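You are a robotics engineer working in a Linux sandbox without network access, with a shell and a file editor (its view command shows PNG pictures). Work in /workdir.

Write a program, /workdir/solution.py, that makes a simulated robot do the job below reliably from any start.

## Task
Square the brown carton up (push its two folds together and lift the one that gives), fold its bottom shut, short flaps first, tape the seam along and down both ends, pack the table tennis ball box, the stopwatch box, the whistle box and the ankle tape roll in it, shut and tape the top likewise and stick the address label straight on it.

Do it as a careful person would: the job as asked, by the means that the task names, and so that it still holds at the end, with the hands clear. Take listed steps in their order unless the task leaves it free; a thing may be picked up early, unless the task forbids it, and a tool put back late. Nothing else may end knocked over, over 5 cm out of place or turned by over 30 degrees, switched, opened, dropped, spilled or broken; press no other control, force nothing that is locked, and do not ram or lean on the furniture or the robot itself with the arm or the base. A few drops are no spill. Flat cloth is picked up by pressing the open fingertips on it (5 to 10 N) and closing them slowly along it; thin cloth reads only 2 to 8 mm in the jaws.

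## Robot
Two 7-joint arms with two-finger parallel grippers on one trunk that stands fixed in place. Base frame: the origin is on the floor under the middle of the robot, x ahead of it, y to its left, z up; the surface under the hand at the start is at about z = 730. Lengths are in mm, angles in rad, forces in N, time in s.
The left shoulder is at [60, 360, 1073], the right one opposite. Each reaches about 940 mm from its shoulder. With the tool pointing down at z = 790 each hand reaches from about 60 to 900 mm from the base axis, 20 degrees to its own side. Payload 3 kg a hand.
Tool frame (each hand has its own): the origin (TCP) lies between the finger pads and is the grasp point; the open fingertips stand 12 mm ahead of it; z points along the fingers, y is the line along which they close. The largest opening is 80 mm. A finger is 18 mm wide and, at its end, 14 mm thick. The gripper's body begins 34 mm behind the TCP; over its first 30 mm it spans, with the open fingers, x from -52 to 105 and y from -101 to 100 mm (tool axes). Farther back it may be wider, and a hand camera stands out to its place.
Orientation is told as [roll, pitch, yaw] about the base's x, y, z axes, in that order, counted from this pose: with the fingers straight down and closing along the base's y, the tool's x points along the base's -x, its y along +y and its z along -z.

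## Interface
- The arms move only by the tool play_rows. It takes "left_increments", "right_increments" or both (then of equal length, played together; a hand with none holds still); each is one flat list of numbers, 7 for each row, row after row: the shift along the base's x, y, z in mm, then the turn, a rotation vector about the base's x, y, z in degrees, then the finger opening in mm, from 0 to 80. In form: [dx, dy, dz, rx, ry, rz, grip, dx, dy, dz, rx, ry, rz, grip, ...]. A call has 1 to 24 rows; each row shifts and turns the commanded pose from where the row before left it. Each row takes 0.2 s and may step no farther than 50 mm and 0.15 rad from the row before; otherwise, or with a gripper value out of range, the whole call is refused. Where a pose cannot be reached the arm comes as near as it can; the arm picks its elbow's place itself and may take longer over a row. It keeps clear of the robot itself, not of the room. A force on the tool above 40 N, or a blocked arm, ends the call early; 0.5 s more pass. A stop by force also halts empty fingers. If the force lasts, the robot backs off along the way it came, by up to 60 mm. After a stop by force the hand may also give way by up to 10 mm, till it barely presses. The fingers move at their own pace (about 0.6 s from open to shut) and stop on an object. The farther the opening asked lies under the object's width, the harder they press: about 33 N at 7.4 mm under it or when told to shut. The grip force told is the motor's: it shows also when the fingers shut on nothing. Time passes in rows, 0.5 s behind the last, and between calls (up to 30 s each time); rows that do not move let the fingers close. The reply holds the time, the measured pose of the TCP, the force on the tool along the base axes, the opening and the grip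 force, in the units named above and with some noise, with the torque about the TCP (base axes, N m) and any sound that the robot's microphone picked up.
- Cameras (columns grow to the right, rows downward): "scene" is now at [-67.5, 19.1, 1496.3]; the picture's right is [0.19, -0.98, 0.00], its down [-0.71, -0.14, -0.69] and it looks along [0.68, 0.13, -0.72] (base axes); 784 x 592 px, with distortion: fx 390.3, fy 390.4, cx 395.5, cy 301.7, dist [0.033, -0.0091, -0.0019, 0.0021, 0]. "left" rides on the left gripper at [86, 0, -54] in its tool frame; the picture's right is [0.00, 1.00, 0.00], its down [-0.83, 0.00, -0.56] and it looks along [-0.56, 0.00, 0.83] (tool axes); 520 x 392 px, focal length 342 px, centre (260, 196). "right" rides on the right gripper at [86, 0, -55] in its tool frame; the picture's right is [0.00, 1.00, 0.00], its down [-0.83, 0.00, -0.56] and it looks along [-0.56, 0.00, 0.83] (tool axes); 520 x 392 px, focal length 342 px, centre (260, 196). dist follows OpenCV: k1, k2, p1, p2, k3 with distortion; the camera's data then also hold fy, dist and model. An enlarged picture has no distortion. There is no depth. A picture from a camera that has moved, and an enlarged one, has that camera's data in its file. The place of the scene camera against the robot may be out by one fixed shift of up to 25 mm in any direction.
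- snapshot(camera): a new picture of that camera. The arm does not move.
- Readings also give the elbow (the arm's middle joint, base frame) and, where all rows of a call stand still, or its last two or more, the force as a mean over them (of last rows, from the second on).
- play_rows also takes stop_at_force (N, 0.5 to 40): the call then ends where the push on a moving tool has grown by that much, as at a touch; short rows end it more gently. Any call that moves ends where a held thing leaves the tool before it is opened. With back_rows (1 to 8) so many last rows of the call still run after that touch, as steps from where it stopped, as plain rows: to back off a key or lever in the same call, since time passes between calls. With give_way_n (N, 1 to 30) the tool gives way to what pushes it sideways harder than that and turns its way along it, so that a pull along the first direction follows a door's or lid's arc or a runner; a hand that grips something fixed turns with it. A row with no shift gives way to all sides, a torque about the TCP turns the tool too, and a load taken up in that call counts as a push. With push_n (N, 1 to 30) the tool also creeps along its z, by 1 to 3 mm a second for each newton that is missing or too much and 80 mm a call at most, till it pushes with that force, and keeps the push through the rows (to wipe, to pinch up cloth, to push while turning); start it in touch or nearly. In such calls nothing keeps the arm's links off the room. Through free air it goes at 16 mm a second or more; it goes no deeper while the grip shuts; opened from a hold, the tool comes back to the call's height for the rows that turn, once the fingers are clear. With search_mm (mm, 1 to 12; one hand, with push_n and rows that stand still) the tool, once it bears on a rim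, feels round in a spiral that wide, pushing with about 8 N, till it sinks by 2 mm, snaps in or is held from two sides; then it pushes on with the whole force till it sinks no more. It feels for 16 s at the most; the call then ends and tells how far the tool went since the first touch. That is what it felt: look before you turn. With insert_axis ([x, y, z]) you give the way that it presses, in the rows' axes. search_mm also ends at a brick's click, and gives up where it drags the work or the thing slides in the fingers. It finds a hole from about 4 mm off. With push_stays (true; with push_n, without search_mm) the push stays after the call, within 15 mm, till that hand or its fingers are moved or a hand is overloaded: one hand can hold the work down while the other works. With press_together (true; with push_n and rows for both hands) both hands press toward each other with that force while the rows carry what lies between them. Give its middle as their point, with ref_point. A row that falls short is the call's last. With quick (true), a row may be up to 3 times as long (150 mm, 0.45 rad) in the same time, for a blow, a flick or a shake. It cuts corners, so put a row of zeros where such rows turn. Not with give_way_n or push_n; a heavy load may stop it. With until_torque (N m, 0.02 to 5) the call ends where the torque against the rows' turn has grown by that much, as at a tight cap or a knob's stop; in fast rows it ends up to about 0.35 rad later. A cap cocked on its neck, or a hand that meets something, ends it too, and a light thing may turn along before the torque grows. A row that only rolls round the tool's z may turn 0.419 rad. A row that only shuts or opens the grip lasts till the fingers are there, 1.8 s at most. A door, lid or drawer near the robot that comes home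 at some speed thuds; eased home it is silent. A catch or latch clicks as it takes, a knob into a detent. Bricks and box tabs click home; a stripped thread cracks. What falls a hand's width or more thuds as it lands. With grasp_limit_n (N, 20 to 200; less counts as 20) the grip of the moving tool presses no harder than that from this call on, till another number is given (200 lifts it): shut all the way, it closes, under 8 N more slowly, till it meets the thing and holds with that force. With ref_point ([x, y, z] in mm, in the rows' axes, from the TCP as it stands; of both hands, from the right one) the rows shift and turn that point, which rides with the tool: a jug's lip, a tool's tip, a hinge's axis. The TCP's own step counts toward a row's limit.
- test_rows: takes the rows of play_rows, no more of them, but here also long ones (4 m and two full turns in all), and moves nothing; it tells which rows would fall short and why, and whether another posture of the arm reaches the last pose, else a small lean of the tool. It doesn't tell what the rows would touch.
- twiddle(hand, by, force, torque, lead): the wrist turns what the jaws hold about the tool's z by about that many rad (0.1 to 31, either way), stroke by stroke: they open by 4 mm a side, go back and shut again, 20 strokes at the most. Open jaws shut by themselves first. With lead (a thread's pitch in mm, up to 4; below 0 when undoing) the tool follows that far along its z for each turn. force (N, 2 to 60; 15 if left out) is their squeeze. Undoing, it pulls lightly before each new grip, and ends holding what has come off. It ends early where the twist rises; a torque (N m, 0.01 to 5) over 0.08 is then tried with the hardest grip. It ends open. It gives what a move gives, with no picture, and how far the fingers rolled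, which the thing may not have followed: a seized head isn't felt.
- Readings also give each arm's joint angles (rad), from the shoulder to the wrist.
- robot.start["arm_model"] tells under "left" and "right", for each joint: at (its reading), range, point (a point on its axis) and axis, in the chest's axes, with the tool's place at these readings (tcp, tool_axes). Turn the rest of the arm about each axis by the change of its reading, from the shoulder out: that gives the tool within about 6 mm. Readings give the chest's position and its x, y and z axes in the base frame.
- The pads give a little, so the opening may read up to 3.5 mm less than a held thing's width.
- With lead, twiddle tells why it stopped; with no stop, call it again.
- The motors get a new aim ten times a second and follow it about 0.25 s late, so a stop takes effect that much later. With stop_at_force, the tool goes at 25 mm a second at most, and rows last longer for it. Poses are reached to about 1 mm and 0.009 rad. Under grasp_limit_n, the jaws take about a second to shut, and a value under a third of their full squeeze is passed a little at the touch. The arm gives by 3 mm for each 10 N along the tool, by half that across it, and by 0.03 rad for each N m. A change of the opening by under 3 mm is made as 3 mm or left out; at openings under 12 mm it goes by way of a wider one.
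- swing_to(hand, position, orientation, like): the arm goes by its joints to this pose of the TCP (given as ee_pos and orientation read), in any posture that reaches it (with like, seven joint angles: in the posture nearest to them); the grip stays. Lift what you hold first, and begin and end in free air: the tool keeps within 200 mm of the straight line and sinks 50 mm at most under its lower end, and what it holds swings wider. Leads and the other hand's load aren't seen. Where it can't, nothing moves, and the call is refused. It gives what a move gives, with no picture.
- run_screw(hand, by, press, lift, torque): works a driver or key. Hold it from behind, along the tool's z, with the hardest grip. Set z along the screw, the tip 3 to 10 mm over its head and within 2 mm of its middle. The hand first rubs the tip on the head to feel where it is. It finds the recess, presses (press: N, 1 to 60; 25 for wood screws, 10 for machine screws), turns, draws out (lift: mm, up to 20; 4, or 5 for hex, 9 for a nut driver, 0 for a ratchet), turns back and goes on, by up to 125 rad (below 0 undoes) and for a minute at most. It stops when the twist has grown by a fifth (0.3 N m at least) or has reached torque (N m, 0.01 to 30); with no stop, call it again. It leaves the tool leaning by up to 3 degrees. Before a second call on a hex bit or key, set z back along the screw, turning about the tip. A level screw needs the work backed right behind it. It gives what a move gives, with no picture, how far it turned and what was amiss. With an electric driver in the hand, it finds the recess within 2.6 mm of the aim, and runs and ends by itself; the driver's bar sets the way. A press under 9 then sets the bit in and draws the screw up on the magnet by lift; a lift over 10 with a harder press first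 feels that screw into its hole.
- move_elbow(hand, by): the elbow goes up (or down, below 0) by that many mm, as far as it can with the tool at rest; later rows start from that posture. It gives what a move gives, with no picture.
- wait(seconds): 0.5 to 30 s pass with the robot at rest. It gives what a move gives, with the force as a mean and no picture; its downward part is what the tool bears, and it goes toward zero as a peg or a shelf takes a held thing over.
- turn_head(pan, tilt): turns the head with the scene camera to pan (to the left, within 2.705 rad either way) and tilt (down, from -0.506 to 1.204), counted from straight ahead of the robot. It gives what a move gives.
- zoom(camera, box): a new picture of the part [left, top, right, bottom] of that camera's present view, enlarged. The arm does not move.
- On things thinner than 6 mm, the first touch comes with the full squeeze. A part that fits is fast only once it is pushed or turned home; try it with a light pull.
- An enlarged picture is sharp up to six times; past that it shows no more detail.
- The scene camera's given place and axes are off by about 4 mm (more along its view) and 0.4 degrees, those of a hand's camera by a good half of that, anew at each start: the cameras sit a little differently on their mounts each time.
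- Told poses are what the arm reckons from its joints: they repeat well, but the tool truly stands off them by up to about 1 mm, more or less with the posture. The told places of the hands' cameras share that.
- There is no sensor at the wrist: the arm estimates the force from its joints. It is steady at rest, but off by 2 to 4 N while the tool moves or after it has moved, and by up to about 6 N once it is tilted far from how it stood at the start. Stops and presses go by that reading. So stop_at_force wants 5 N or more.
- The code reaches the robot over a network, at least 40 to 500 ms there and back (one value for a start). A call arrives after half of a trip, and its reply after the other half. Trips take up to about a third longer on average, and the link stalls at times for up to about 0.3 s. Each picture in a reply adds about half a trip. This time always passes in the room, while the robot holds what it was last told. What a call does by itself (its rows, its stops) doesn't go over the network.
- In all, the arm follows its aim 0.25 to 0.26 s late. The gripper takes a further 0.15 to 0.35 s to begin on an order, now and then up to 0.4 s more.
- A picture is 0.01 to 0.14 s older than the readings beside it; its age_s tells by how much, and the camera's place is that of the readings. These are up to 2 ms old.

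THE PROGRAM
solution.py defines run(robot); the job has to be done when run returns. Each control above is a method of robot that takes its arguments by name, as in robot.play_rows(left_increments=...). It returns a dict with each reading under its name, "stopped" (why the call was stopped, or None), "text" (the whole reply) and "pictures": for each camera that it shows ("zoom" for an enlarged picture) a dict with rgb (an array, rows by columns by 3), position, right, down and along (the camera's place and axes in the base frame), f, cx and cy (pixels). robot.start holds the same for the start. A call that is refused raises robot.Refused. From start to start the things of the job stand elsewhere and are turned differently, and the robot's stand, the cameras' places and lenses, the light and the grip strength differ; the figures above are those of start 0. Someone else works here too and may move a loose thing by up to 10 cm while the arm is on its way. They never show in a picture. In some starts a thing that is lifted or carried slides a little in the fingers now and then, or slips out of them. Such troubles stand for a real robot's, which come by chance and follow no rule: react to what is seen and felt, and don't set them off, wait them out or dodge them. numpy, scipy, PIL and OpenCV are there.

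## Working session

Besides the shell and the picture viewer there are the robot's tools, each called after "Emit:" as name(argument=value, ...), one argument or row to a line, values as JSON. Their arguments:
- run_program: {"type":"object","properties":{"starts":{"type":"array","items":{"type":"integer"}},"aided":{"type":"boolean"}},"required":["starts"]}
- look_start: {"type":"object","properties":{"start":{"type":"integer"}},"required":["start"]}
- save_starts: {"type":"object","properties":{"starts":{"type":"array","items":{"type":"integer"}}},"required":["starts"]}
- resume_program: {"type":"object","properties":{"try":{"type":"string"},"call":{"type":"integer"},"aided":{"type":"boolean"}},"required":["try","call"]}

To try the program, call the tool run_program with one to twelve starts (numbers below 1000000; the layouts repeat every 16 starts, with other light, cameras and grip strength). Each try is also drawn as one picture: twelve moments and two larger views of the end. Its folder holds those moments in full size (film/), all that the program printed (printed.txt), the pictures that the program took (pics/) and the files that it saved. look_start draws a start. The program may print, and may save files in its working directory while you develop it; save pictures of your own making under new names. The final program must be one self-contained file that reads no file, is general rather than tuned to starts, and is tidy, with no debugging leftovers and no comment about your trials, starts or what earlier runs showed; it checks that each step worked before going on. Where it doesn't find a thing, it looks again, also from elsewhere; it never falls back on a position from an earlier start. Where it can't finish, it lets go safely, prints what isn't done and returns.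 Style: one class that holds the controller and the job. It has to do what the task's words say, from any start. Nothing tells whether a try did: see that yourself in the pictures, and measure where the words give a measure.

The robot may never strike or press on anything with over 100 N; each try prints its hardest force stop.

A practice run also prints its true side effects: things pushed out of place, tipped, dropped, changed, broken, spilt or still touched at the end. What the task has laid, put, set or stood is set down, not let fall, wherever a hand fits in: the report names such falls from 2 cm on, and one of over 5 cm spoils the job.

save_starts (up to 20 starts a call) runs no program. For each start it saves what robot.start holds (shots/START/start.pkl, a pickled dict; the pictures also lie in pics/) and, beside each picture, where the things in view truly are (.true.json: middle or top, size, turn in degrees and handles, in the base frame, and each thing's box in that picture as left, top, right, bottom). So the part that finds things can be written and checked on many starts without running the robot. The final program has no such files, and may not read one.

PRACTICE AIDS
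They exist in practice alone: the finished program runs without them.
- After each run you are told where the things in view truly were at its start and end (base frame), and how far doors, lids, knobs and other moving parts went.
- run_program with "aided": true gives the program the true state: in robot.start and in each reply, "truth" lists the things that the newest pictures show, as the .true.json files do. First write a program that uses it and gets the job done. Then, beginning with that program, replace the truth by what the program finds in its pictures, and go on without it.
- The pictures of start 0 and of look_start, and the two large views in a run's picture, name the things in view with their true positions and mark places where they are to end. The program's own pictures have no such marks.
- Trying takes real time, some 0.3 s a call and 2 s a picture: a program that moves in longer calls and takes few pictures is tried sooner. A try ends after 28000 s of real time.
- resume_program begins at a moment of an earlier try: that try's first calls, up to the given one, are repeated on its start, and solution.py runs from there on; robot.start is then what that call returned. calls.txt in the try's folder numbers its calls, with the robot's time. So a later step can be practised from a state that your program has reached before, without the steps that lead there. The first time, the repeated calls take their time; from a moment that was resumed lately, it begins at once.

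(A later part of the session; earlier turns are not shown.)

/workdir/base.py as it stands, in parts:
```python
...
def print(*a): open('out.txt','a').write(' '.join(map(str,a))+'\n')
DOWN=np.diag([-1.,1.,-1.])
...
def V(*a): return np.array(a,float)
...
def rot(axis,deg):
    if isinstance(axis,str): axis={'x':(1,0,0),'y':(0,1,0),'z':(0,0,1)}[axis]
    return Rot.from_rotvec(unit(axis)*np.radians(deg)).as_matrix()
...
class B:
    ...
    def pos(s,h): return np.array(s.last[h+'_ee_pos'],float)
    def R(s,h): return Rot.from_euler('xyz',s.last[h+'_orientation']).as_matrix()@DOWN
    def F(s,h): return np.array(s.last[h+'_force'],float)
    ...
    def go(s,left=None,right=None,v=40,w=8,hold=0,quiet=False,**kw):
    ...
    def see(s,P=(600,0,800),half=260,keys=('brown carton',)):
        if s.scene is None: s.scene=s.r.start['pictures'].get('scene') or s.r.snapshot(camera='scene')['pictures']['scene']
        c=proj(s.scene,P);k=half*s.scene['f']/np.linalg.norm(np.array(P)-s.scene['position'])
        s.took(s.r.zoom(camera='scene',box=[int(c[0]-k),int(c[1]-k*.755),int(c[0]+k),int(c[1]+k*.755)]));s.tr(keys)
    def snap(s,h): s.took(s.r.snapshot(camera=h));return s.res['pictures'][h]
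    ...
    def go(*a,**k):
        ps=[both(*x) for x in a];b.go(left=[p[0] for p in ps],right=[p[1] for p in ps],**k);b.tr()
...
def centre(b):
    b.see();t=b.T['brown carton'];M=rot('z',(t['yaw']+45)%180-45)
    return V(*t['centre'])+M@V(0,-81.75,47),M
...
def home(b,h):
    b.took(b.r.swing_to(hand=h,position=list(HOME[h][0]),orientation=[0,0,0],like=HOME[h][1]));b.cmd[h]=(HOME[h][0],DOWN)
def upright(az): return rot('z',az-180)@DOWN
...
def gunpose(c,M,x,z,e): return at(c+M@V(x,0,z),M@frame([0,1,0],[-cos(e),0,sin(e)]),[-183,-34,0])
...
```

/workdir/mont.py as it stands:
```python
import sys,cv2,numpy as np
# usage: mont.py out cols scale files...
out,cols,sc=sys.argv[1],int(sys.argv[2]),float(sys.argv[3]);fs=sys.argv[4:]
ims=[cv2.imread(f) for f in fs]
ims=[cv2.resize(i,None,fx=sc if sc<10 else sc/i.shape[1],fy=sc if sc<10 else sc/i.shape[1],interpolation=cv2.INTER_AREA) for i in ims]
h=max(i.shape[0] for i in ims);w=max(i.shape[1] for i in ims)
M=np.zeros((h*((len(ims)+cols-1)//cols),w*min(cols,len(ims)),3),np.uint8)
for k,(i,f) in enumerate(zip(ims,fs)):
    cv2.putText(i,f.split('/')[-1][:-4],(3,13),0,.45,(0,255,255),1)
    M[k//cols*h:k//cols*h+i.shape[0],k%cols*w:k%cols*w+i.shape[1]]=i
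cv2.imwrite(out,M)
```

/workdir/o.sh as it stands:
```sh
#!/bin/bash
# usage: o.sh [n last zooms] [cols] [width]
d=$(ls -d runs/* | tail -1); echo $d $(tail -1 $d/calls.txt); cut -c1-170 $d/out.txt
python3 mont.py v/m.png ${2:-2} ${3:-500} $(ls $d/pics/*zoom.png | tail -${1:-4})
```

Emit:
resume_program(
  try="032_start1",
  call=224,
  aided=true,
)

```text
start 1: the program ran to its end; ended at 521 s after 79 calls; force stops 1, the hardest at 70 N; side effects: gear board is still touched; picture: runs/033_start1/film.png
truly, at the start (base frame, mm): brown carton middle [658.0, 55.0, 732.0], turned -90.0 degrees; table tennis ball box middle [514.0, 314.0, 761.0], turned 95.0 degrees; brown carton inside top [613.0, 55.0, 813.0], turned -90.0 degrees; stopwatch box middle [590.0, 366.0, 755.0], turned 95.0 degrees; whistle box middle [595.0, 256.0, 754.0], turned 95.0 degrees; ankle tape roll middle [666.0, 293.0, 759.0], turned 95.0 degrees; address label middle [797.0, 295.0, 805.0], turned -90.0 degrees; gear board middle [589.0, 321.0, 735.0], turned 95.0 degrees; brown carton back bottom flap middle [567.0, -105.0, 741.0], turned to 0.0 degrees (shut 90.0, open 0.0); brown carton right bottom flap middle [571.0, -135.0, 735.0], turned to -0.0 degrees (shut 90.0, open 0.0); brown carton back wall middle [658.0, -105.0, 741.0], turned to 178.0 degrees (shut 90.0, open 0.0); brown carton front bottom flap middle [567.0, 55.0, 732.0], turned to 0.0 degrees (shut 90.0, open 0.0); brown carton left bottom flap middle [571.0, 85.0, 738.0], turned to 0.0 degrees (shut 90.0, open 0.0); brown carton back top flap middle [749.0, -105.0, 741.0], turned to 0.0 degrees (shut 90.0, open 0.0); brown carton left wall middle [658.0, 85.0, 738.0], turned to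 2.0 degrees (shut 90.0, open 0.0); red tape gun middle [661.0, -335.0, 769.0], turned 0.0 degrees
truly, at the end (base frame, mm): brown carton middle [551.0, 57.0, 782.0], turned 16.0 degrees; table tennis ball box middle [494.0, -48.0, 758.0], turned 107.0 degrees; stopwatch box middle [653.0, -3.0, 752.0], turned 106.0 degrees; whistle box middle [571.0, -29.0, 748.0], turned 104.0 degrees; ankle tape roll middle [582.0, -36.0, 780.0], turned 56.0 degrees; address label middle [797.0, 295.0, 805.0], turned -90.0 degrees; gear board middle [589.0, 321.0, 735.0], turned 95.0 degrees; label feeder middle [823.0, 295.0, 767.0], turned -90.0 degrees; blue plug middle [763.0, 454.0, 737.0], turned 90.0 degrees; blue plug middle [763.0, 486.0, 737.0], turned 90.0 degrees; yellow plug middle [763.0, 514.0, 737.0], turned 90.0 degrees; brown carton front top flap middle [562.0, 17.0, 833.0], turned to 90.3 degrees (shut 90.0, open 0.0); brown carton right wall middle [680.0, 8.0, 782.0], turned to 90.1 degrees (shut 90.0, open 0.0); brown carton right top flap middle [641.0, -3.0, 829.0], turned to 90.0 degrees (shut 90.0, open 0.0); brown carton front bottom flap middle [562.0, 17.0, 732.0], turned to 90.0 degrees (shut 90.0, open 0.0); yellow plug middle [763.0, 546.0, 737.0], turned 90.0 degrees
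truly, parts that move: brown carton back bottom flap turns from 90 (shut) to 0 (open) degrees: 0 at the start, 0 to 90.1 on the way, 90 at the end; brown carton right bottom flap turns from 90 (shut) to 0 (open) degrees: -0 at the start, -0 to 89.9 on the way, 89.7 at the end; brown carton back wall turns from 90 (shut) to 0 (open) degrees: 178 at the start, 89.8 to 178 on the way, 89.9 at the end; brown carton front bottom flap turns from 90 (shut) to 0 (open) degrees: 0 at the start, 0 to 90.2 on the way, 90 at the end; brown carton left bottom flap turns from 90 (shut) to 0 (open) degrees: 0 at the start, 0 to 89.9 on the way, 89.7 at the end; brown carton back top flap turns from 90 (shut) to 0 (open) degrees: 0 at the start, -12.1 to 90.3 on the way, 90.3 at the end; brown carton left wall turns from 90 (shut) to 0 (open) degrees: 2 at the start, 2 to 90.2 on the way, 90.1 at the end; brown carton left top flap turns from 90 (shut) to 0 (open) degrees: 0 at the start, 0 to 125.8 on the way, 90 at the end
```

```bash
cd /workdir && ./o.sh 12 4 400; d=$(ls -d runs/* | tail -1); python3 mont.py v/m.png 3 500 $(ls $d/pics/*.png | tail -6)
```

```text
runs/033_start1 303 520.5 s zoom
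   T 360.4 C@[582, 50, 782]y4.0t90
L [652.  55. 901.] e [ 0.1 -0.5  1.1] 0.3 F [-2.0, -2.3, -0.6] w 36.1 ey 286 [ 0.2  0.6  0.3  1.7 -0.2  0.9 -2.5]
R [ 524. -118.  901.] e [0.1 0.1 0.7] 0.2 F [0.7, 0.6, -1.4] w 36.1 ey -316 [ 0.1  0.2  0.4  2.3 -0.1  0.6  0.5]
L [626.  77. 901.] e [ 0.5 -0.3  1. ] 0.4 F [-0.7, -0.3, 0.1] w 3.4 ey 293 [ 0.2  0.5  0.3  1.9 -0.2  0.8 -2.3]
R [ 534. -117.  901.] e [ 0.  -0.5  0.9] 0.2 F [-1.2, -0.4, 0.2] w 3.4 ey -318 [ 0.1  0.2  0.4  2.3 -0.1  0.7  0.3]
   T 376.8 C@[558, 59, 782]y15.0t90
   T 381.0 C@[558, 59, 782]y15.0t90
R [475. -55. 928.] e [ 0.4 -0.7  0.7] 0.4 F [1.3, -0.4, 0.2] w 0.0 ey -309 [0.2 0.1 0.4 2.4 0.4 0.6 1.6]
R [537. -38. 801.] e [ 0.1 -0.6  1.7] 0.3 F [3.3, 0.4, 3.0] w 0.0
   T 391.4 C@[553, 57, 782]y15.0t90 lT=126
   T 394.6 C@[553, 57, 782]y15.0t90 lT=66
R [682.   0. 928.] e [ 0.7 -0.9  1.8] 0.1 F [0.9, -0.2, 0.2] w 0.0 ey -280 [0.2 0.7 0.3 1.5 0.1 0.9 1.7]
R [620. -16. 801.] e [ 2.7 -0.5  9.6] 0.3 F [0.7, 1.1, 13.0] w 0.0
   T 403.1 C@[558, 59, 782]y15.0t90 lT=83 rT=121
   T 406.1 C@[552, 57, 782]y15.0t90 lT=66 rT=63
R [576. -32. 843.] e [ 0.2 -0.1  2.6] 0.5 F [1.0, 1.5, 4.3] w 79.8
   T 410.0 C@[552, 57, 782]y15.0t90 bT=-5
L [423.  21. 914.] e [-0.  -0.3  0.1] 0.1 F [0.2, -3.5, 1.9] w 80.1 ey 355 [-0.6  0.2  1.2  2.5 -1.6  0.3  0.8]
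L [439. -38. 880.] e [-0.5  0.2  1.8] 0.5 F [0.4, 0.4, 4.6] w 80.1
   T 416.5 C@[552, 57, 782]y15.0t90 bT=-5 fT=50
R [ 645. -137.  999.] e [-0.1 -0.6  2.5] 0.2 F [0.8, 0.8, -0.9] w 44.5
   T 419.9 C@[552, 57, 782]y15.0t90 fT=50 lT=87 rT=87
L [444. -56. 831.] e [-0.7  0.3  2.3] 0.6 F [-0.6, -1.5, 5.8] w 80.1
   T 422.4 C@[552, 57, 782]y15.0t90
L [434. -18. 969.] e [-0.4  0.6 -0.4] 0.2 F [-1.1, -1.8, -1.2] w 80.1
   T 431.1 C@[552, 57, 782]y15.0t90 fT=44 lT=86
R [ 594. -101.  930.] e [-0.4  0.5  0.7] 0.2 F [0.5, 0.0, -0.6] w 0.0 ey -304 [ 0.2  0.3  0.3  2.  -0.1  0.8 -1.3]
R [574. -23. 846.] e [0.2 1.6 1.4] 0.3 F [0.9, 1.3, 4.0] w 0.0
   T 439.5 C@[552, 53, 782]y15.0t90 fT=44
R [584. -62. 984.] e [-0.4 -0.6 -0.1] 0.2 F [1.3, 0.8, -1.1] w 0.0
   T 444.6 C@[552, 52, 782]y15.0t90 bT=44 fT=44 lT=87
   T 444.6 red tape gun@[661, -335, 769]y0.0t0 tape gun board@[668, -340, 735]y-90.0t0
   T 449.5 C@[552, 52, 782]y15.0t90 bT=44 lT=87 rT=87
   T 449.5 C@[552, 52, 782]y15.0t90 bT=44 lT=87 rT=87
L [497. -48. 910.] e [-0.5  0.6 -0.2] 0.2 F [-1.3, -2.4, 0.0] w 80.1 ey 285 [ 0.2  0.4  0.6  2.2 -1.   0.5  1.5]
L [497. -48. 841.] e [-0.3  0.2  7.5] 0.5 F [-2.1, -0.4, 17.9] w 30.5
   T 457.4 C@[551, 52, 782]y16.0t90
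R [ 729.   15. 1055.] e [ 0.7 -0.8  1.2] 0.1 F [1.9, -0.8, -4.8] w 22.1 ey -334 [-0.   0.9  0.4  1.2  1.3  1.4  0.9]
   T 464.8 C@[551, 52, 782]y16.0t90
R [731.  15. 964.] e [ 0.5 -0.9  0.4] 0.2 F [3.3, -2.3, -3.3] w 22.1
   ! heard: rip, snap, rip, rip
R [ 613.  -16. 1031.] e [ 1.1 -0.3  3.7] 0.3 F [5.1, -0.5, 4.8] w 22.1
   T 474.0 C@[551, 52, 782]y16.0t90
   ! heard: rip, rip, rip, rip
   ! heard: rip, rip
R [351. -87. 980.] e [-0.4 -2.   0.1] 0.4 F [3.6, -1.5, -1.7] w 21.8
L [620.  29. 841.] e [-0.3  1.1  8.1] 0.2 F [-7.0, 0.8, 19.4] w 40.0
   ! heard: rip, snap, rip
R [330. -92. 912.] e [-1.8 -1.5  0.3] 1.0 F [-0.1, -1.4, -2.8] w 22.1
   T 492.6 C@[552, 52, 782]y15.0t90
   ! heard: snap
R [371. -81. 943.] e [-1.7 -2.2  0.5] 1.2 F [-0.9, -2.9, -4.5] w 22.1
R [ 401.  -73. 1065.] e [-1.1 -2.4  0.3] 0.6 F [2.3, -0.4, -4.9] w 22.1
R [ 618. -352.  784.] e [-1.7 -2.8  0. ] 0.4 F [1.9, 0.2, -4.9] w 22.1 ey -384 [-0.2  0.5  0.2  2.2 -0.2  0.5  0.1]
R [ 618. -352.  769.] e [-0.5 -3.1  0.9] 0.4 F [1.0, 0.5, -2.7] w 22.1
   T 514.7 C@[551, 57, 782]y16.0t90 red tape gun@[660, -337, 769]y0.0t0 tape gun board@[668, -340, 735]y-90.0t0
   T 514.7 address label@[797, 295, 805]y-90.0t0
   ! stopped in row 23 (left hand): the force on the tool passed its limit at 70 N (the readings are from after the stop); the commanded pose is now the measured one
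   T 520.3 C@[551, 57, 782]y16.0t90
  b.go(left=campose(V(770,295,800),V(1,0,-.35),V(0,-1,0),220));b.snap('left');print(b.T['address label'],b.T['label feeder']);home(b,'left')
    ~~~~^^^^^^^^^^^^^^^^^^^^^^^^^^^^^^^^^^^^^^^^^^^^^^^^^^^^^^^^
  File "solution.py", line 72, in go
    if 'stop_at_force' not in kw: s.see();raise Exception('stopped')
                                          ^^^^^^^^^^^^^^^^^^^^^^^^^^
Exception: stopped
```

View /workdir/v/m.png

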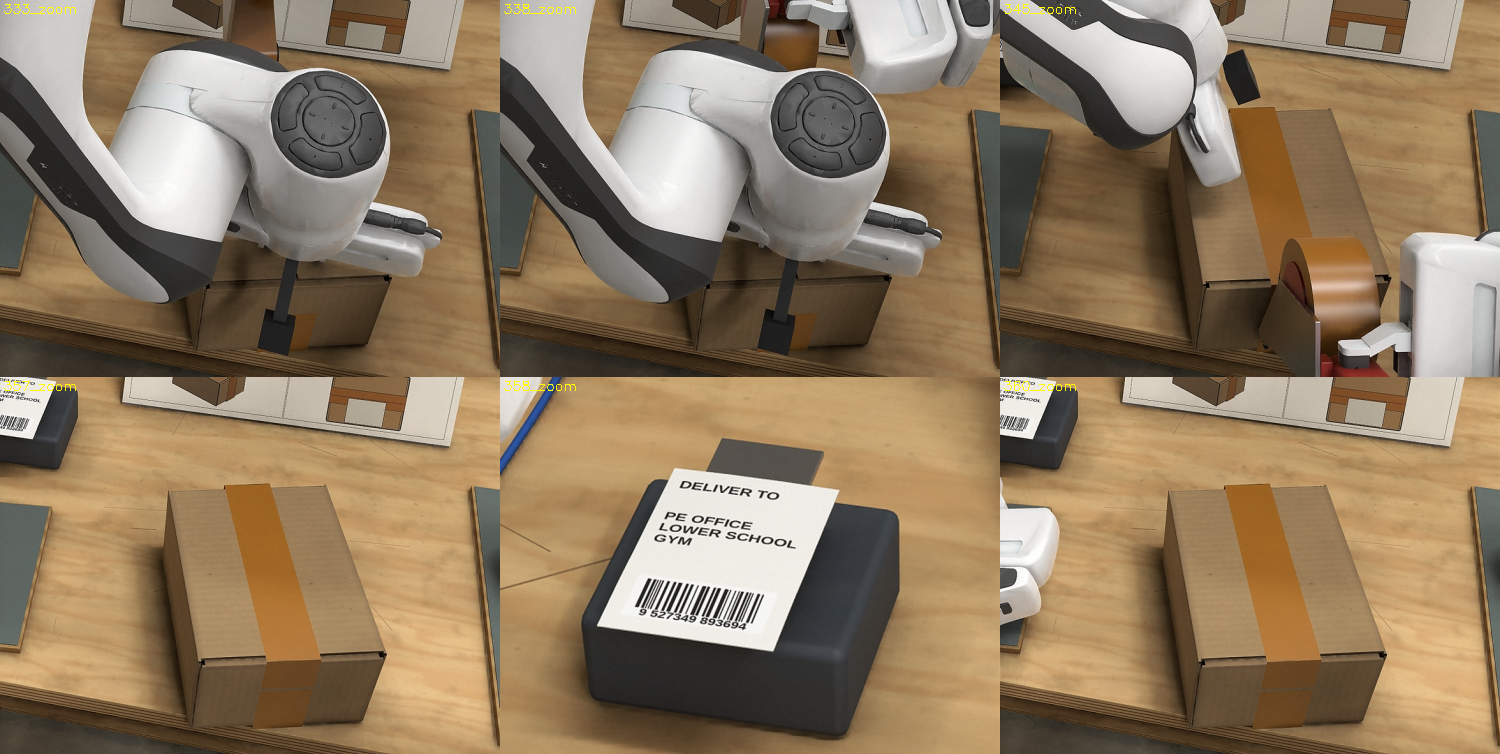

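```bash
cd /workdir && grep -h "heard" runs/02[1-4]_start1/out.txt | head -30; echo; sed -n '278,303p' runs/033_start1/calls.txt | cut -c1-100; python3 -c "
import json
for t in json.load(open('shots/1/pics/000_scene.true.json')) if 0 else []: pass
import glob
f=glob.glob('shots/1/**/*scene*.true.json',recursive=True)[0]
d=json.load(open(f));d=d if isinstance(d,list) else d.get('things',d)
for t in d:
    if 'label' in t['name'] or 'inside' in t['name']:print(t)
"
```

```text
   ! heard: rip
   ! heard: rip
   ! heard: rip
   ! heard: rip
   ! heard: rip
   ! heard: rip, rip
   ! heard: rip, rip
   ! heard: rip
   ! heard: rip
   ! heard: rip
   ! heard: rip
   ! heard: rip
   ! heard: rip
   ! heard: rip
   ! heard: rip, rip, rip
   ! heard: rip, rip, rip, rip
   ! heard: rip
   ! heard: rip
   ! heard: rip
   ! heard: rip
   ! heard: snap

278 464.9 s zoom
279 467.8 s play_rows
280 473.2 s play_rows
281 474.0 s play_rows
282 474.2 s zoom
283 476.3 s play_rows
284 481.7 s play_rows
285 484.7 s play_rows
286 487.4 s play_rows
287 489.2 s play_rows
288 492.6 s play_rows
289 492.8 s zoom
290 495.1 s play_rows
291 497.5 s play_rows
292 498.9 s play_rows
293 501.5 s swing_to
294 506.9 s play_rows
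295 507.9 s play_rows
296 509.3 s play_rows
297 511.2 s play_rows
298 512.8 s play_rows
299 514.7 s swing_to
300 514.8 s zoom
301 515.0 s zoom
302 520.3 s play_rows
303 520.5 s zoom
{'name': 'brown carton inside', 'top': [613.0, 55.0, 813.0], 'size': [208.0, 148.0], 'yaw': -90.0}
{'name': 'address label', 'centre': [797.0, 295.0, 805.0], 'size': [76.0, 114.0, 0.0], 'yaw': -90.0, 'tilt': 0, 'foot_top_z': [804.0, 806.0], 'box': [347, 245, 383, 273]}
```

```bash
cd /workdir && cat base.py > solution.py && cat >> solution.py <<'EOF'
def main(b):
    c,M=centre(b)
    b.see(c+M@V(-113,0,-20),70)
    b.go(left=[(c+M@V(50,100,150),M@upright(90)),(c+M@V(190,50,0),M@rot('y',8)@upright(35))]);b.snap('left')
    b.go(left=(c+M@V(50,100,150),M@upright(90)))
    b.go(left=(V(760,200,860),upright(180)));b.go(left=(V(740,170,790),rot('x',20)@upright(-100)));b.snap('left')
    b.go(left=(V(700,220,860),upright(180)));b.go(left=(V(660,295,790),rot('y',-20)@upright(180)));b.snap('left')
    b.go(left=(V(660,295,950),DOWN));home(b,'left')
    b.see((1018,-25,880),170)
    print(b.T['label feeder'])
EOF
```

```text
(no output)
```

Emit:
resume_program(
  try="033_start1",
  call=300,
  aided=true,
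)

```text
start 1: the program ran to its end; ended at 536 s after 15 calls; force stops 0; side effects: none; picture: runs/034_start1/film.png
truly, at the start (base frame, mm): brown carton middle [658.0, 55.0, 732.0], turned -90.0 degrees; table tennis ball box middle [514.0, 314.0, 761.0], turned 95.0 degrees; brown carton inside top [613.0, 55.0, 813.0], turned -90.0 degrees; stopwatch box middle [590.0, 366.0, 755.0], turned 95.0 degrees; whistle box middle [595.0, 256.0, 754.0], turned 95.0 degrees; ankle tape roll middle [666.0, 293.0, 759.0], turned 95.0 degrees; address label middle [797.0, 295.0, 805.0], turned -90.0 degrees; gear board middle [589.0, 321.0, 735.0], turned 95.0 degrees; brown carton back bottom flap middle [567.0, -105.0, 741.0], turned to 0.0 degrees (shut 90.0, open 0.0); brown carton right bottom flap middle [571.0, -135.0, 735.0], turned to -0.0 degrees (shut 90.0, open 0.0); brown carton back wall middle [658.0, -105.0, 741.0], turned to 178.0 degrees (shut 90.0, open 0.0); brown carton front bottom flap middle [567.0, 55.0, 732.0], turned to 0.0 degrees (shut 90.0, open 0.0); brown carton left bottom flap middle [571.0, 85.0, 738.0], turned to 0.0 degrees (shut 90.0, open 0.0); brown carton back top flap middle [749.0, -105.0, 741.0], turned to 0.0 degrees (shut 90.0, open 0.0); brown carton left wall middle [658.0, 85.0, 738.0], turned to 2.0 degrees (shut 90.0, open 0.0); red tape gun middle [661.0, -335.0, 769.0], turned 0.0 degrees
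truly, at the end (base frame, mm): brown carton middle [551.0, 57.0, 782.0], turned 16.0 degrees; address label middle [797.0, 295.0, 805.0], turned -90.0 degrees; gear board middle [589.0, 321.0, 735.0], turned 95.0 degrees; brown carton left top flap middle [504.0, -42.0, 829.0], turned to 90.0 degrees (shut 90.0, open 0.0); brown carton back top flap middle [584.0, -62.0, 833.0], turned to 90.3 degrees (shut 90.0, open 0.0); red tape gun middle [660.0, -337.0, 769.0], turned 0.0 degrees; brown carton back wall middle [595.0, -101.0, 782.0], turned to 89.9 degrees (shut 90.0, open 0.0); brown carton left wall middle [465.0, -53.0, 782.0], turned to 90.1 degrees (shut 90.0, open 0.0); tape gun board middle [668.0, -340.0, 735.0], turned -90.0 degrees; brown carton front top flap middle [562.0, 17.0, 833.0], turned to 90.3 degrees (shut 90.0, open 0.0)
truly, parts that move: brown carton back bottom flap turns from 90 (shut) to 0 (open) degrees: 0 at the start, 0 to 0 on the way, 0 at the end; brown carton right bottom flap turns from 90 (shut) to 0 (open) degrees: -0 at the start, -0 to 89.8 on the way, 89.7 at the end; brown carton back wall turns from 90 (shut) to 0 (open) degrees: 178 at the start, 89.9 to 178 on the way, 89.9 at the end; brown carton front bottom flap turns from 90 (shut) to 0 (open) degrees: 0 at the start, 0 to 90.1 on the way, 90 at the end; brown carton left bottom flap turns from 90 (shut) to 0 (open) degrees: 0 at the start, 0 to 89.8 on the way, 89.7 at the end; brown carton back top flap turns from 90 (shut) to 0 (open) degrees: 0 at the start, -4.9 to 90.3 on the way, 90.3 at the end; brown carton left wall turns from 90 (shut) to 0 (open) degrees: 2 at the start, 2 to 90.1 on the way, 90.1 at the end; brown carton left top flap turns from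 90 (shut) to 0 (open) degrees: 0 at the start, 0 to 125.8 on the way, 90 at the end
```

```bash
cd /workdir && ./o.sh 12 4 400; d=$(ls -d runs/* | tail -1); python3 mont.py v/m.png 3 520 $(ls $d/pics/*.png | tail -5)
```

```text
runs/034_start1 315 536.0 s zoom
   T 514.8 C@[551, 57, 782]y16.0t90
   T 514.8 C@[551, 57, 782]y16.0t90
L [742.  79. 829.] e [-0.1 -0.9 -0.5] 0.7 F [-0.7, -0.5, 1.1] w 40.0 ey 290 [ 0.1  1.   0.4  1.2 -0.3  1.1 -1.8]
L [594.  88. 979.] e [-0.4 -0.1 -0.7] 0.4 F [1.3, -2.5, -1.1] w 40.0 ey 308 [ 0.2  0.3  0.3  2.  -0.1  0.9 -0.7]
L [760. 200. 860.] e [-0.3 -0.3  1.1] 0.4 F [-1.5, -2.0, 0.2] w 40.0 ey 301 [ 0.2  0.8  0.   1.5 -0.   0.9  0.2]
L [740. 170. 790.] e [ 0.2  0.2 -0.5] 0.4 F [-0.2, 0.7, 1.0] w 40.0 ey 202 [ 0.6  1.  -0.4  1.4  0.   1.   1.8]
L [700. 220. 860.] e [0.7 0.3 0.5] 0.5 F [-2.0, -3.5, 0.1] w 40.0 ey 310 [ 0.2  0.6  0.   1.8 -0.   0.7  0.2]
L [660. 295. 790.] e [ 0.7  0.2 -0.2] 0.3 F [1.1, -2.7, 1.4] w 40.0 ey 323 [ 0.2  0.6 -0.1  2.2 -0.1 -0.   0.2]
L [660. 295. 950.] e [ 0.7 -0.3  0.9] 0.3 F [0.2, -0.3, -1.2] w 40.0 ey 344 [ 0.1  0.3  0.   2.  -0.   0.8  0.1]
   T 535.8 C@[551, 57, 782]y16.0t90
{'name': 'label feeder', 'centre': [823.0, 295.0, 767.0], 'size': [120.0, 118.0, 75.0], 'yaw': -90.0, 'tilt': 0, 'foot_top_z': [730.0, 805.0]}
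```

View /workdir/v/m.png

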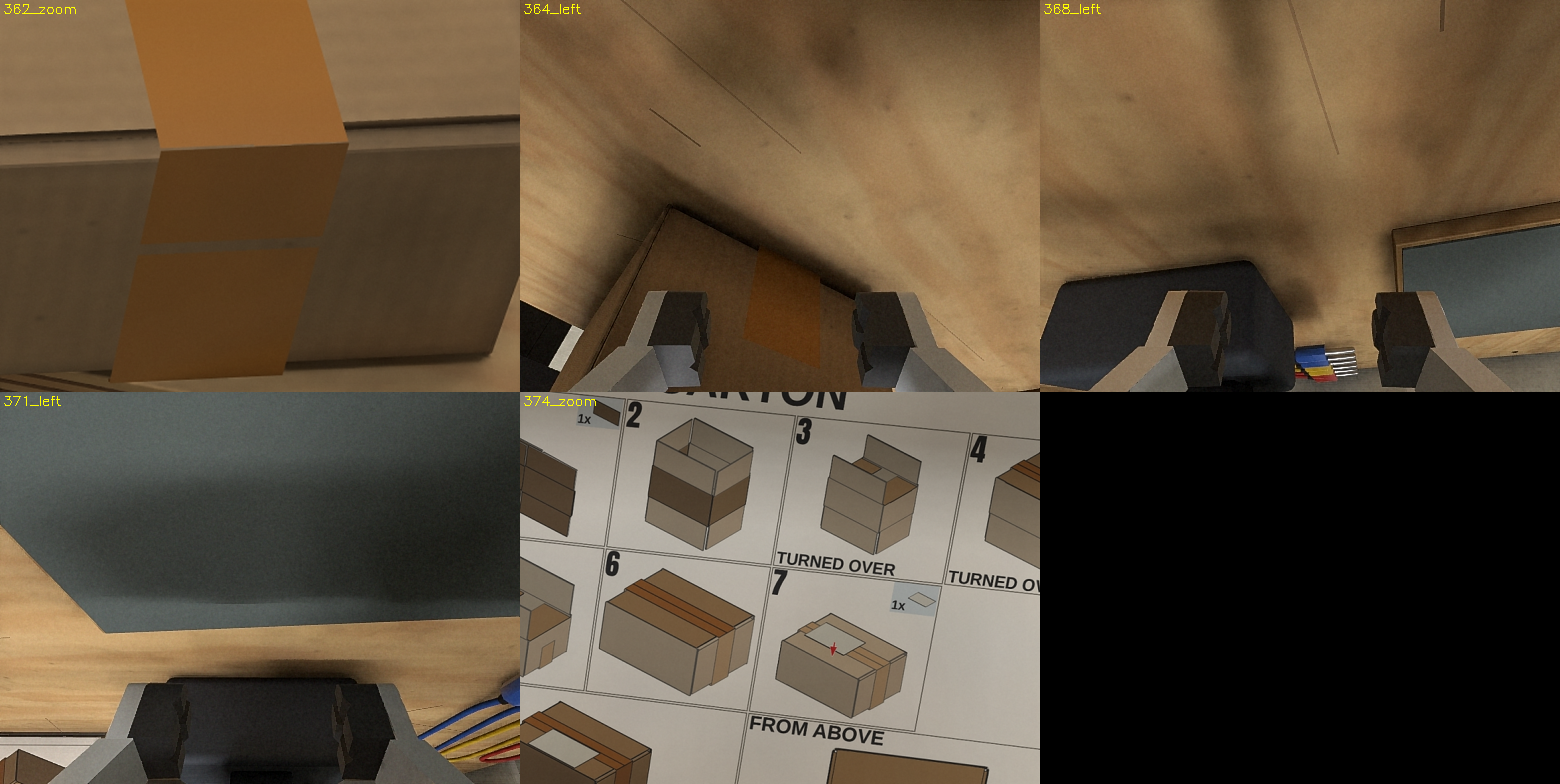

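```bash
cd /workdir && cat base.py > solution.py && cat >> solution.py <<'EOF'
def main(b):
    c,M=centre(b)
    b.go(left=[(c+M@V(50,100,150),M@upright(90)),(c+M@V(125,30,50),M@rot('y',20)@upright(30))]);b.snap('left')
    b.go(left=(c+M@V(50,100,150),M@upright(90)))
    b.go(left=(V(740,200,860),upright(180)));b.go(left=(V(760,215,800),rot('x',45)@upright(-110)));b.snap('left')
    b.go(left=(V(700,220,860),upright(180)));b.go(left=(V(690,295,800),rot('y',-45)@upright(180)));b.snap('left')
    b.go(left=(V(660,295,950),DOWN));home(b,'left')
    b.see((990,-25,800),170)
EOF
```

```text
(no output)
```

Emit:
resume_program(
  try="033_start1",
  call=300,
  aided=true,
)

```text
start 1: the program ran to its end; ended at 540 s after 14 calls; force stops 0; side effects: none; picture: runs/035_start1/film.png
truly, at the start (base frame, mm): brown carton middle [658.0, 55.0, 732.0], turned -90.0 degrees; table tennis ball box middle [514.0, 314.0, 761.0], turned 95.0 degrees; brown carton inside top [613.0, 55.0, 813.0], turned -90.0 degrees; stopwatch box middle [590.0, 366.0, 755.0], turned 95.0 degrees; whistle box middle [595.0, 256.0, 754.0], turned 95.0 degrees; ankle tape roll middle [666.0, 293.0, 759.0], turned 95.0 degrees; address label middle [797.0, 295.0, 805.0], turned -90.0 degrees; gear board middle [589.0, 321.0, 735.0], turned 95.0 degrees; brown carton back bottom flap middle [567.0, -105.0, 741.0], turned to 0.0 degrees (shut 90.0, open 0.0); brown carton right bottom flap middle [571.0, -135.0, 735.0], turned to -0.0 degrees (shut 90.0, open 0.0); brown carton back wall middle [658.0, -105.0, 741.0], turned to 178.0 degrees (shut 90.0, open 0.0); brown carton front bottom flap middle [567.0, 55.0, 732.0], turned to 0.0 degrees (shut 90.0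, open 0.0); brown carton left bottom flap middle [571.0, 85.0, 738.0], turned to 0.0 degrees (shut 90.0, open 0.0); brown carton back top flap middle [749.0, -105.0, 741.0], turned to 0.0 degrees (shut 90.0, open 0.0); brown carton left wall middle [658.0, 85.0, 738.0], turned to 2.0 degrees (shut 90.0, open 0.0); red tape gun middle [661.0, -335.0, 769.0], turned 0.0 degrees
truly, at the end (base frame, mm): brown carton middle [551.0, 57.0, 782.0], turned 16.0 degrees; address label middle [797.0, 295.0, 805.0], turned -90.0 degrees; gear board middle [589.0, 321.0, 735.0], turned 95.0 degrees; brown carton left top flap middle [504.0, -42.0, 829.0], turned to 90.0 degrees (shut 90.0, open 0.0); brown carton back top flap middle [584.0, -62.0, 833.0], turned to 90.3 degrees (shut 90.0, open 0.0); red tape gun middle [660.0, -337.0, 769.0], turned 0.0 degrees; brown carton back wall middle [595.0, -101.0, 782.0], turned to 89.9 degrees (shut 90.0, open 0.0); brown carton left wall middle [465.0, -53.0, 782.0], turned to 90.1 degrees (shut 90.0, open 0.0); tape gun board middle [668.0, -340.0, 735.0], turned -90.0 degrees; brown carton front top flap middle [562.0, 17.0, 833.0], turned to 90.3 degrees (shut 90.0, open 0.0)
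truly, parts that move: brown carton back bottom flap turns from 90 (shut) to 0 (open) degrees: 0 at the start, 0 to 0 on the way, 0 at the end; brown carton right bottom flap turns from 90 (shut) to 0 (open) degrees: -0 at the start, -0 to -0 on the way, -0 at the end; brown carton back wall turns from 90 (shut) to 0 (open) degrees: 178 at the start, 89.9 to 178 on the way, 89.9 at the end; brown carton front bottom flap turns from 90 (shut) to 0 (open) degrees: 0 at the start, 0 to 90 on the way, 90 at the end; brown carton left bottom flap turns from 90 (shut) to 0 (open) degrees: 0 at the start, 0 to 89.7 on the way, 89.7 at the end; brown carton back top flap turns from 90 (shut) to 0 (open) degrees: 0 at the start, 0 to 90.3 on the way, 90.3 at the end; brown carton left wall turns from 90 (shut) to 0 (open) degrees: 2 at the start, 2 to 90.1 on the way, 90.1 at the end; brown carton left top flap turns from 90 (shut) to 0 (open) degrees: 90 at the start, 90 to 90 on the way, 90 at the end
```

```bash
cd /workdir && ./o.sh 12 4 400; d=$(ls -d runs/* | tail -1); python3 mont.py v/m.png 2 600 $(ls $d/pics/*.png | tail -4)
```

```text
runs/035_start1 314 539.5 s zoom
   T 514.8 C@[551, 57, 782]y16.0t90
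L [685.  42. 879.] e [ 0.5 -0.   0.4] 0.5 F [-0.7, -0.8, 1.8] w 40.0 ey 288 [ 0.1  0.9  0.5  1.2 -0.1  1.3 -1.8]
L [594.  88. 979.] e [-0.2 -0.1 -0.2] 0.2 F [1.4, -3.3, -1.2] w 40.0 ey 308 [ 0.2  0.3  0.3  2.  -0.1  0.9 -0.8]
L [740. 200. 860.] e [-0.1  0.1  1.3] 0.3 F [-1.6, -2.9, -0.6] w 40.0 ey 302 [ 0.2  0.7  0.   1.6 -0.   0.8  0.2]
L [760. 215. 800.] e [-0.3  0.1  0.2] 0.4 F [-1.6, 1.3, 0.8] w 40.0 ey 186 [ 0.7  1.2 -0.5  1.1 -0.2  1.2  1.7]
L [700. 220. 860.] e [-0.7  0.8  0.7] 0.3 F [0.4, -3.3, 0.5] w 40.0 ey 310 [ 0.2  0.6  0.   1.8 -0.   0.7  0.2]
L [690. 295. 800.] e [-1.1  1.5  1.2] 0.3 F [-2.8, -2.4, -1.7] w 40.0 ey 104 [ 1.2  1.1 -1.   2.   2.5  0.4 -1.6]
L [660. 295. 950.] e [-1.4  1.   0.4] 0.3 F [0.8, -1.7, -1.0] w 40.0 ey 166 [ 1.2  0.8 -1.3  1.9  0.8  1.1 -0.4]
   T 539.4 C@[551, 57, 782]y16.0t90
```

View /workdir/v/m.png

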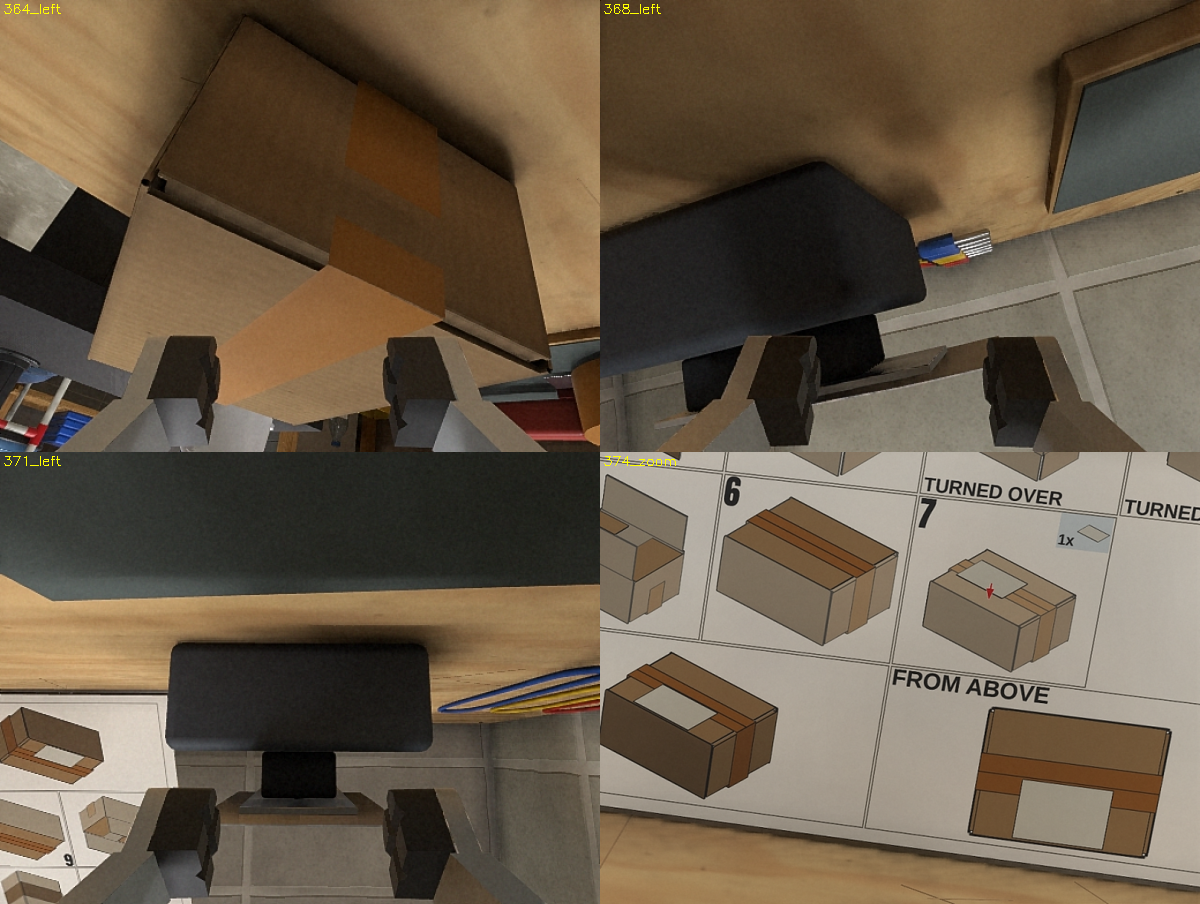

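```bash
cd /workdir && cat base.py > solution.py && cat >> solution.py <<'EOF'
def main(b):
    M=rot('z',15);c=V(552,52,782)+M@V(0,-81.75,47)
    def go(*ps):
        for p in ps:
            b.go(right=[gunpose(c,M,*p)],v=8,quiet=True);e=M.T@(b.pos('right')+b.R('right')@V(-183,-34,0)-c)
            print(p,e.round(1),(M.T@b.F('right')).round(1),b.last['right_torque'][1],b.last['right_gripper_width'])
    go((145,-50,85),(128,-50,85),(124,-50,85),(120,-50,85),*[(120,z,85) for z in range(-45,1,5)],(117,9,83),(108,16,80),(80,16,80))
EOF
```

```text
(no output)
```

Emit:
resume_program(
  try="033_start1",
  call=278,
  aided=true,
)

```text
start 1: the program ran to its end; ended at 484 s after 17 calls; force stops 0; side effects: parcel gun is still touched; parcel back top is still touched; parcel front top is still touched; picture: runs/036_start1/film.png
truly, at the start (base frame, mm): brown carton middle [658.0, 55.0, 732.0], turned -90.0 degrees; table tennis ball box middle [514.0, 314.0, 761.0], turned 95.0 degrees; brown carton inside top [613.0, 55.0, 813.0], turned -90.0 degrees; stopwatch box middle [590.0, 366.0, 755.0], turned 95.0 degrees; whistle box middle [595.0, 256.0, 754.0], turned 95.0 degrees; ankle tape roll middle [666.0, 293.0, 759.0], turned 95.0 degrees; address label middle [797.0, 295.0, 805.0], turned -90.0 degrees; gear board middle [589.0, 321.0, 735.0], turned 95.0 degrees; brown carton back bottom flap middle [567.0, -105.0, 741.0], turned to 0.0 degrees (shut 90.0, open 0.0); brown carton right bottom flap middle [571.0, -135.0, 735.0], turned to -0.0 degrees (shut 90.0, open 0.0); brown carton back wall middle [658.0, -105.0, 741.0], turned to 178.0 degrees (shut 90.0, open 0.0); brown carton front bottom flap middle [567.0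, 55.0, 732.0], turned to 0.0 degrees (shut 90.0, open 0.0); brown carton left bottom flap middle [571.0, 85.0, 738.0], turned to 0.0 degrees (shut 90.0, open 0.0); brown carton back top flap middle [749.0, -105.0, 741.0], turned to 0.0 degrees (shut 90.0, open 0.0); brown carton left wall middle [658.0, 85.0, 738.0], turned to 2.0 degrees (shut 90.0, open 0.0); red tape gun middle [661.0, -335.0, 769.0], turned 0.0 degrees
truly, at the end (base frame, mm): brown carton middle [551.0, 52.0, 782.0], turned 16.0 degrees; address label middle [797.0, 295.0, 805.0], turned -90.0 degrees; brown carton left top flap middle [505.0, -46.0, 829.0], turned to 90.0 degrees (shut 90.0, open 0.0); red tape gun middle [675.0, 1.0, 995.0], turned 14.0 degrees; brown carton left wall middle [465.0, -57.0, 782.0], turned to 90.1 degrees (shut 90.0, open 0.0); brown carton back top flap middle [584.0, -66.0, 833.0], turned to 90.3 degrees (shut 90.0, open 0.0); brown carton front top flap middle [562.0, 13.0, 833.0], turned to 90.3 degrees (shut 90.0, open 0.0); brown carton left bottom flap middle [505.0, -46.0, 735.0], turned to 89.7 degrees (shut 90.0, open 0.0); brown carton back wall middle [595.0, -106.0, 782.0], turned to 89.9 degrees (shut 90.0, open 0.0); tape gun board middle [668.0, -340.0, 735.0], turned -90.0 degrees; gear board middle [589.0, 321.0, 735.0], turned 95.0 degrees; carton leaflet middle [1018.0, -25.0, 863.0], turned -90.0 degrees; label feeder middle [823.0, 295.0, 767.0], turned -90.0 degrees
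truly, parts that move: brown carton back bottom flap turns from 90 (shut) to 0 (open) degrees: 0 at the start, 0 to 0 on the way, 0 at the end; brown carton right bottom flap turns from 90 (shut) to 0 (open) degrees: -0 at the start, -0 to 89.8 on the way, 89.7 at the end; brown carton back wall turns from 90 (shut) to 0 (open) degrees: 178 at the start, 89.9 to 178 on the way, 89.9 at the end; brown carton front bottom flap turns from 90 (shut) to 0 (open) degrees: 0 at the start, 0 to 90.1 on the way, 90 at the end; brown carton left bottom flap turns from 90 (shut) to 0 (open) degrees: 0 at the start, 0 to 89.8 on the way, 89.7 at the end; brown carton back top flap turns from 90 (shut) to 0 (open) degrees: 0 at the start, -4.9 to 90.3 on the way, 90.3 at the end; brown carton left wall turns from 90 (shut) to 0 (open) degrees: 2 at the start, 2 to 90.1 on the way, 90.1 at the end; brown carton left top flap turns from 90 (shut) to 0 (open) degrees: 0 at the start, 0 to 125.8 on the way, 90 at the end
```

```bash
cd /workdir && cat runs/036*/out.txt
```

```text
(145, -50, 85) [145.1  -0.4 -50. ] [ 2.4 -1.8 -3.8] 0.02 22.1
(128, -50, 85) [128.8  -0.7 -49.5] [ 3.3 -2.7 -4.1] 0.02 22.1
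   ! heard: rip
(124, -50, 85) [125.2  -0.3 -49.7] [ 4.6 -2.  -4.6] -0.25 22.1
(120, -50, 85) [125.2  -0.4 -49.7] [ 7.7 -1.2 -4.4] -0.8 22.1
(120, -45, 85) [124.9  -1.3 -44.8] [ 7.7 -0.8 -6.4] -0.66 22.1
   ! heard: snap, rip
(120, -40, 85) [125.   -0.8 -40.4] [ 7.7 -1.3 -6.7] -0.66 22.1
(120, -35, 85) [125.2  -0.9 -35.2] [ 7.1 -2.5 -6.3] -0.77 22.1
   ! heard: rip
(120, -30, 85) [124.9  -0.9 -30.4] [ 6.5 -2.9 -5.3] -0.71 22.1
(120, -25, 85) [124.9  -0.8 -24.9] [ 6.5 -1.6 -5.9] -0.63 22.1
(120, -20, 85) [125.   -1.  -19.6] [ 6.3 -2.1 -5.4] -0.63 22.1
(120, -15, 85) [125.   -0.9 -15.4] [ 5.9 -2.  -5.6] -0.67 22.1
   ! heard: rip
(120, -10, 85) [125.   -1.2 -10.3] [ 6.3 -1.6 -5.6] -0.55 22.1
(120, -5, 85) [124.8  -0.2  -4.9] [ 6.4 -1.4 -6.2] -0.53 22.1
(120, 0, 85) [125.   -0.8  -0.4] [ 7.  -1.8 -6.9] -0.68 22.1
   ! heard: rip
(117, 9, 83) [121.2  -0.5  10.5] [ 6.2 -1.8 -1.9] -0.54 22.1
(108, 16, 80) [110.8   0.8  18.6] [ 7.5 -2.1  0.1] -0.43 22.1
   ! heard: rip
(80, 16, 80) [80.4  1.3 19.6] [ 4.9 -1.3  3.3] 0.01 22.1
```

```bash
cd /workdir
cat geo.py ktest.py kin.py | head -90; python3 -c "
from PIL import Image
a=Image.open('runs/035_start1/pics/368_left.png').crop((60,230,330,392)).resize((810,486),Image.LANCZOS)
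b=Image.open('runs/035_start1/pics/371_left.png').crop((130,200,400,362)).resize((810,486),Image.LANCZOS)
import numpy as np
m=np.hstack([np.array(a),np.array(b)]).astype(float)[...,:3]
Image.fromarray((255*(m/255)**.55).astype('uint8')).save('v/m.png')"
```

```text
import json,numpy as np
def cam(f): return json.load(open(f))
def ray(p,uv):
    d=np.array(p['along'])+np.array(p['right'])*(uv[0]-p['cx'])/p['f']+np.array(p['down'])*(uv[1]-p['cy'])/p['f']
    return np.array(p['position']),d/np.linalg.norm(d)
def onz(p,uv,z):
    o,d=ray(p,uv);return o+d*(z-o[2])/d[2]
def tri(*a):
    A=0;b=0
    for p,uv in a:
        o,d=ray(p,uv);M=np.eye(3)-np.outer(d,d);A=A+M;b=b+M@o
    return np.linalg.solve(A,b)
import pickle,numpy as np,builtins
from base import *
print=builtins.print
from kin import Arm
st=pickle.load(open('shots/1/start.pkl','rb'))
A={h:Arm(st['arm_model'][h]) for h in HANDS}
Q0={'left':[-0.19,-0.445,0.044,2.688,0.023,0.899,-0.166],'right':[0.19,-0.445,-0.044,2.688,-0.023,0.899,0.166]}
def path(h,poses,q=None,show=True):
    a=A[h];q=np.array(Q0[h] if q is None else q);p0,R0,_,_=a.fk(q)
    for p,R,*_ in poses:
        rv=Rot.from_matrix(R@R0.T).as_rotvec();n=int(max(np.linalg.norm(p-p0)/20,np.linalg.norm(rv)/.07))+1;ok=True
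        for i in range(1,n+1):
            q,o=a.ik(q,p0+(p-p0)*i/n,Rot.from_rotvec(rv*i/n).as_matrix()@R0);ok&=o
        p0,R0=p,R
        if show: print(h,p.round(0),ok,q.round(2),'elbow',a.fk(q)[2][3].round(0))
    return q
if __name__=='__main__':
    for h in HANDS: print(A[h].rng.T)
    for h,k in(('left',1),('right',-1)):
      for X in(540,620):
        for yaw in (90,70):
            path(h,[(V(X,-20,900),rot('z',k*yaw)@rot('y',15)@DOWN)])
    def gun(P,e,yaw=0):
        u=V(cos(e),0,-sin(e));R=rot('z',yaw)@frame([0,1,0],-u);return at(P,R,[-183,-34,0])
    for X in (540,620):
      for z in (915,835):
        path('right',[(V(620,-350,769),DOWN),(V(620,-350,1000),DOWN),gun(V(X+125,-20,z-50),75),gun(V(X+110,-20,z+12),45),gun(V(X-110,-20,z+12),45),gun(V(X-125,-20,z-50),30),gun(V(X-125,-20,z-50),60)])
import numpy as np
from scipy.spatial.transform import Rotation as Rot
class Arm:
    def __init__(s,m,chest=(0,0,1073.)):
        s.at=np.array(m['at']);s.rng=np.array(m['range']);s.pt=np.array(m['point'])+chest
        s.ax=np.array(m['axis']);s.ax/=np.linalg.norm(s.ax,axis=1)[:,None]
        s.tcp=np.array(m['tcp'])+chest;s.R0=Rot.from_matrix(np.array(m['tool_axes']).T).as_matrix()
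    def fk(s,q):
        Rs=Rot.from_rotvec(s.ax*(q-s.at)[:,None]).as_matrix();R=np.eye(3);t=np.zeros(3);P=np.zeros((7,3));A=P.copy()
        for i in range(7):
            P[i]=R@s.pt[i]+t;A[i]=R@s.ax[i];R=R@Rs[i];t=P[i]-R@s.pt[i]
        return R@s.tcp+t,R@s.R0,P,A
    def jac(s,q,p1,R1):
        p,R,P,A=s.fk(q)
        return np.vstack([np.cross(A,p-P).T/1000,A.T]),np.r_[(p1-p)/1000,Rot.from_matrix(R1@R.T).as_rotvec()]
    def ik(s,q,p,R,n=30):
        q=np.array(q,float)
        for i in range(n):
            J,e=s.jac(q,p,R)
            if np.abs(e).max()<1e-4:return q,True
            d=J.T@np.linalg.solve(J@J.T+1e-5*np.eye(6),e);d*=min(1,.3/np.abs(d).max())
            q=np.clip(q+d,*s.rng.T)
        return q,False
```

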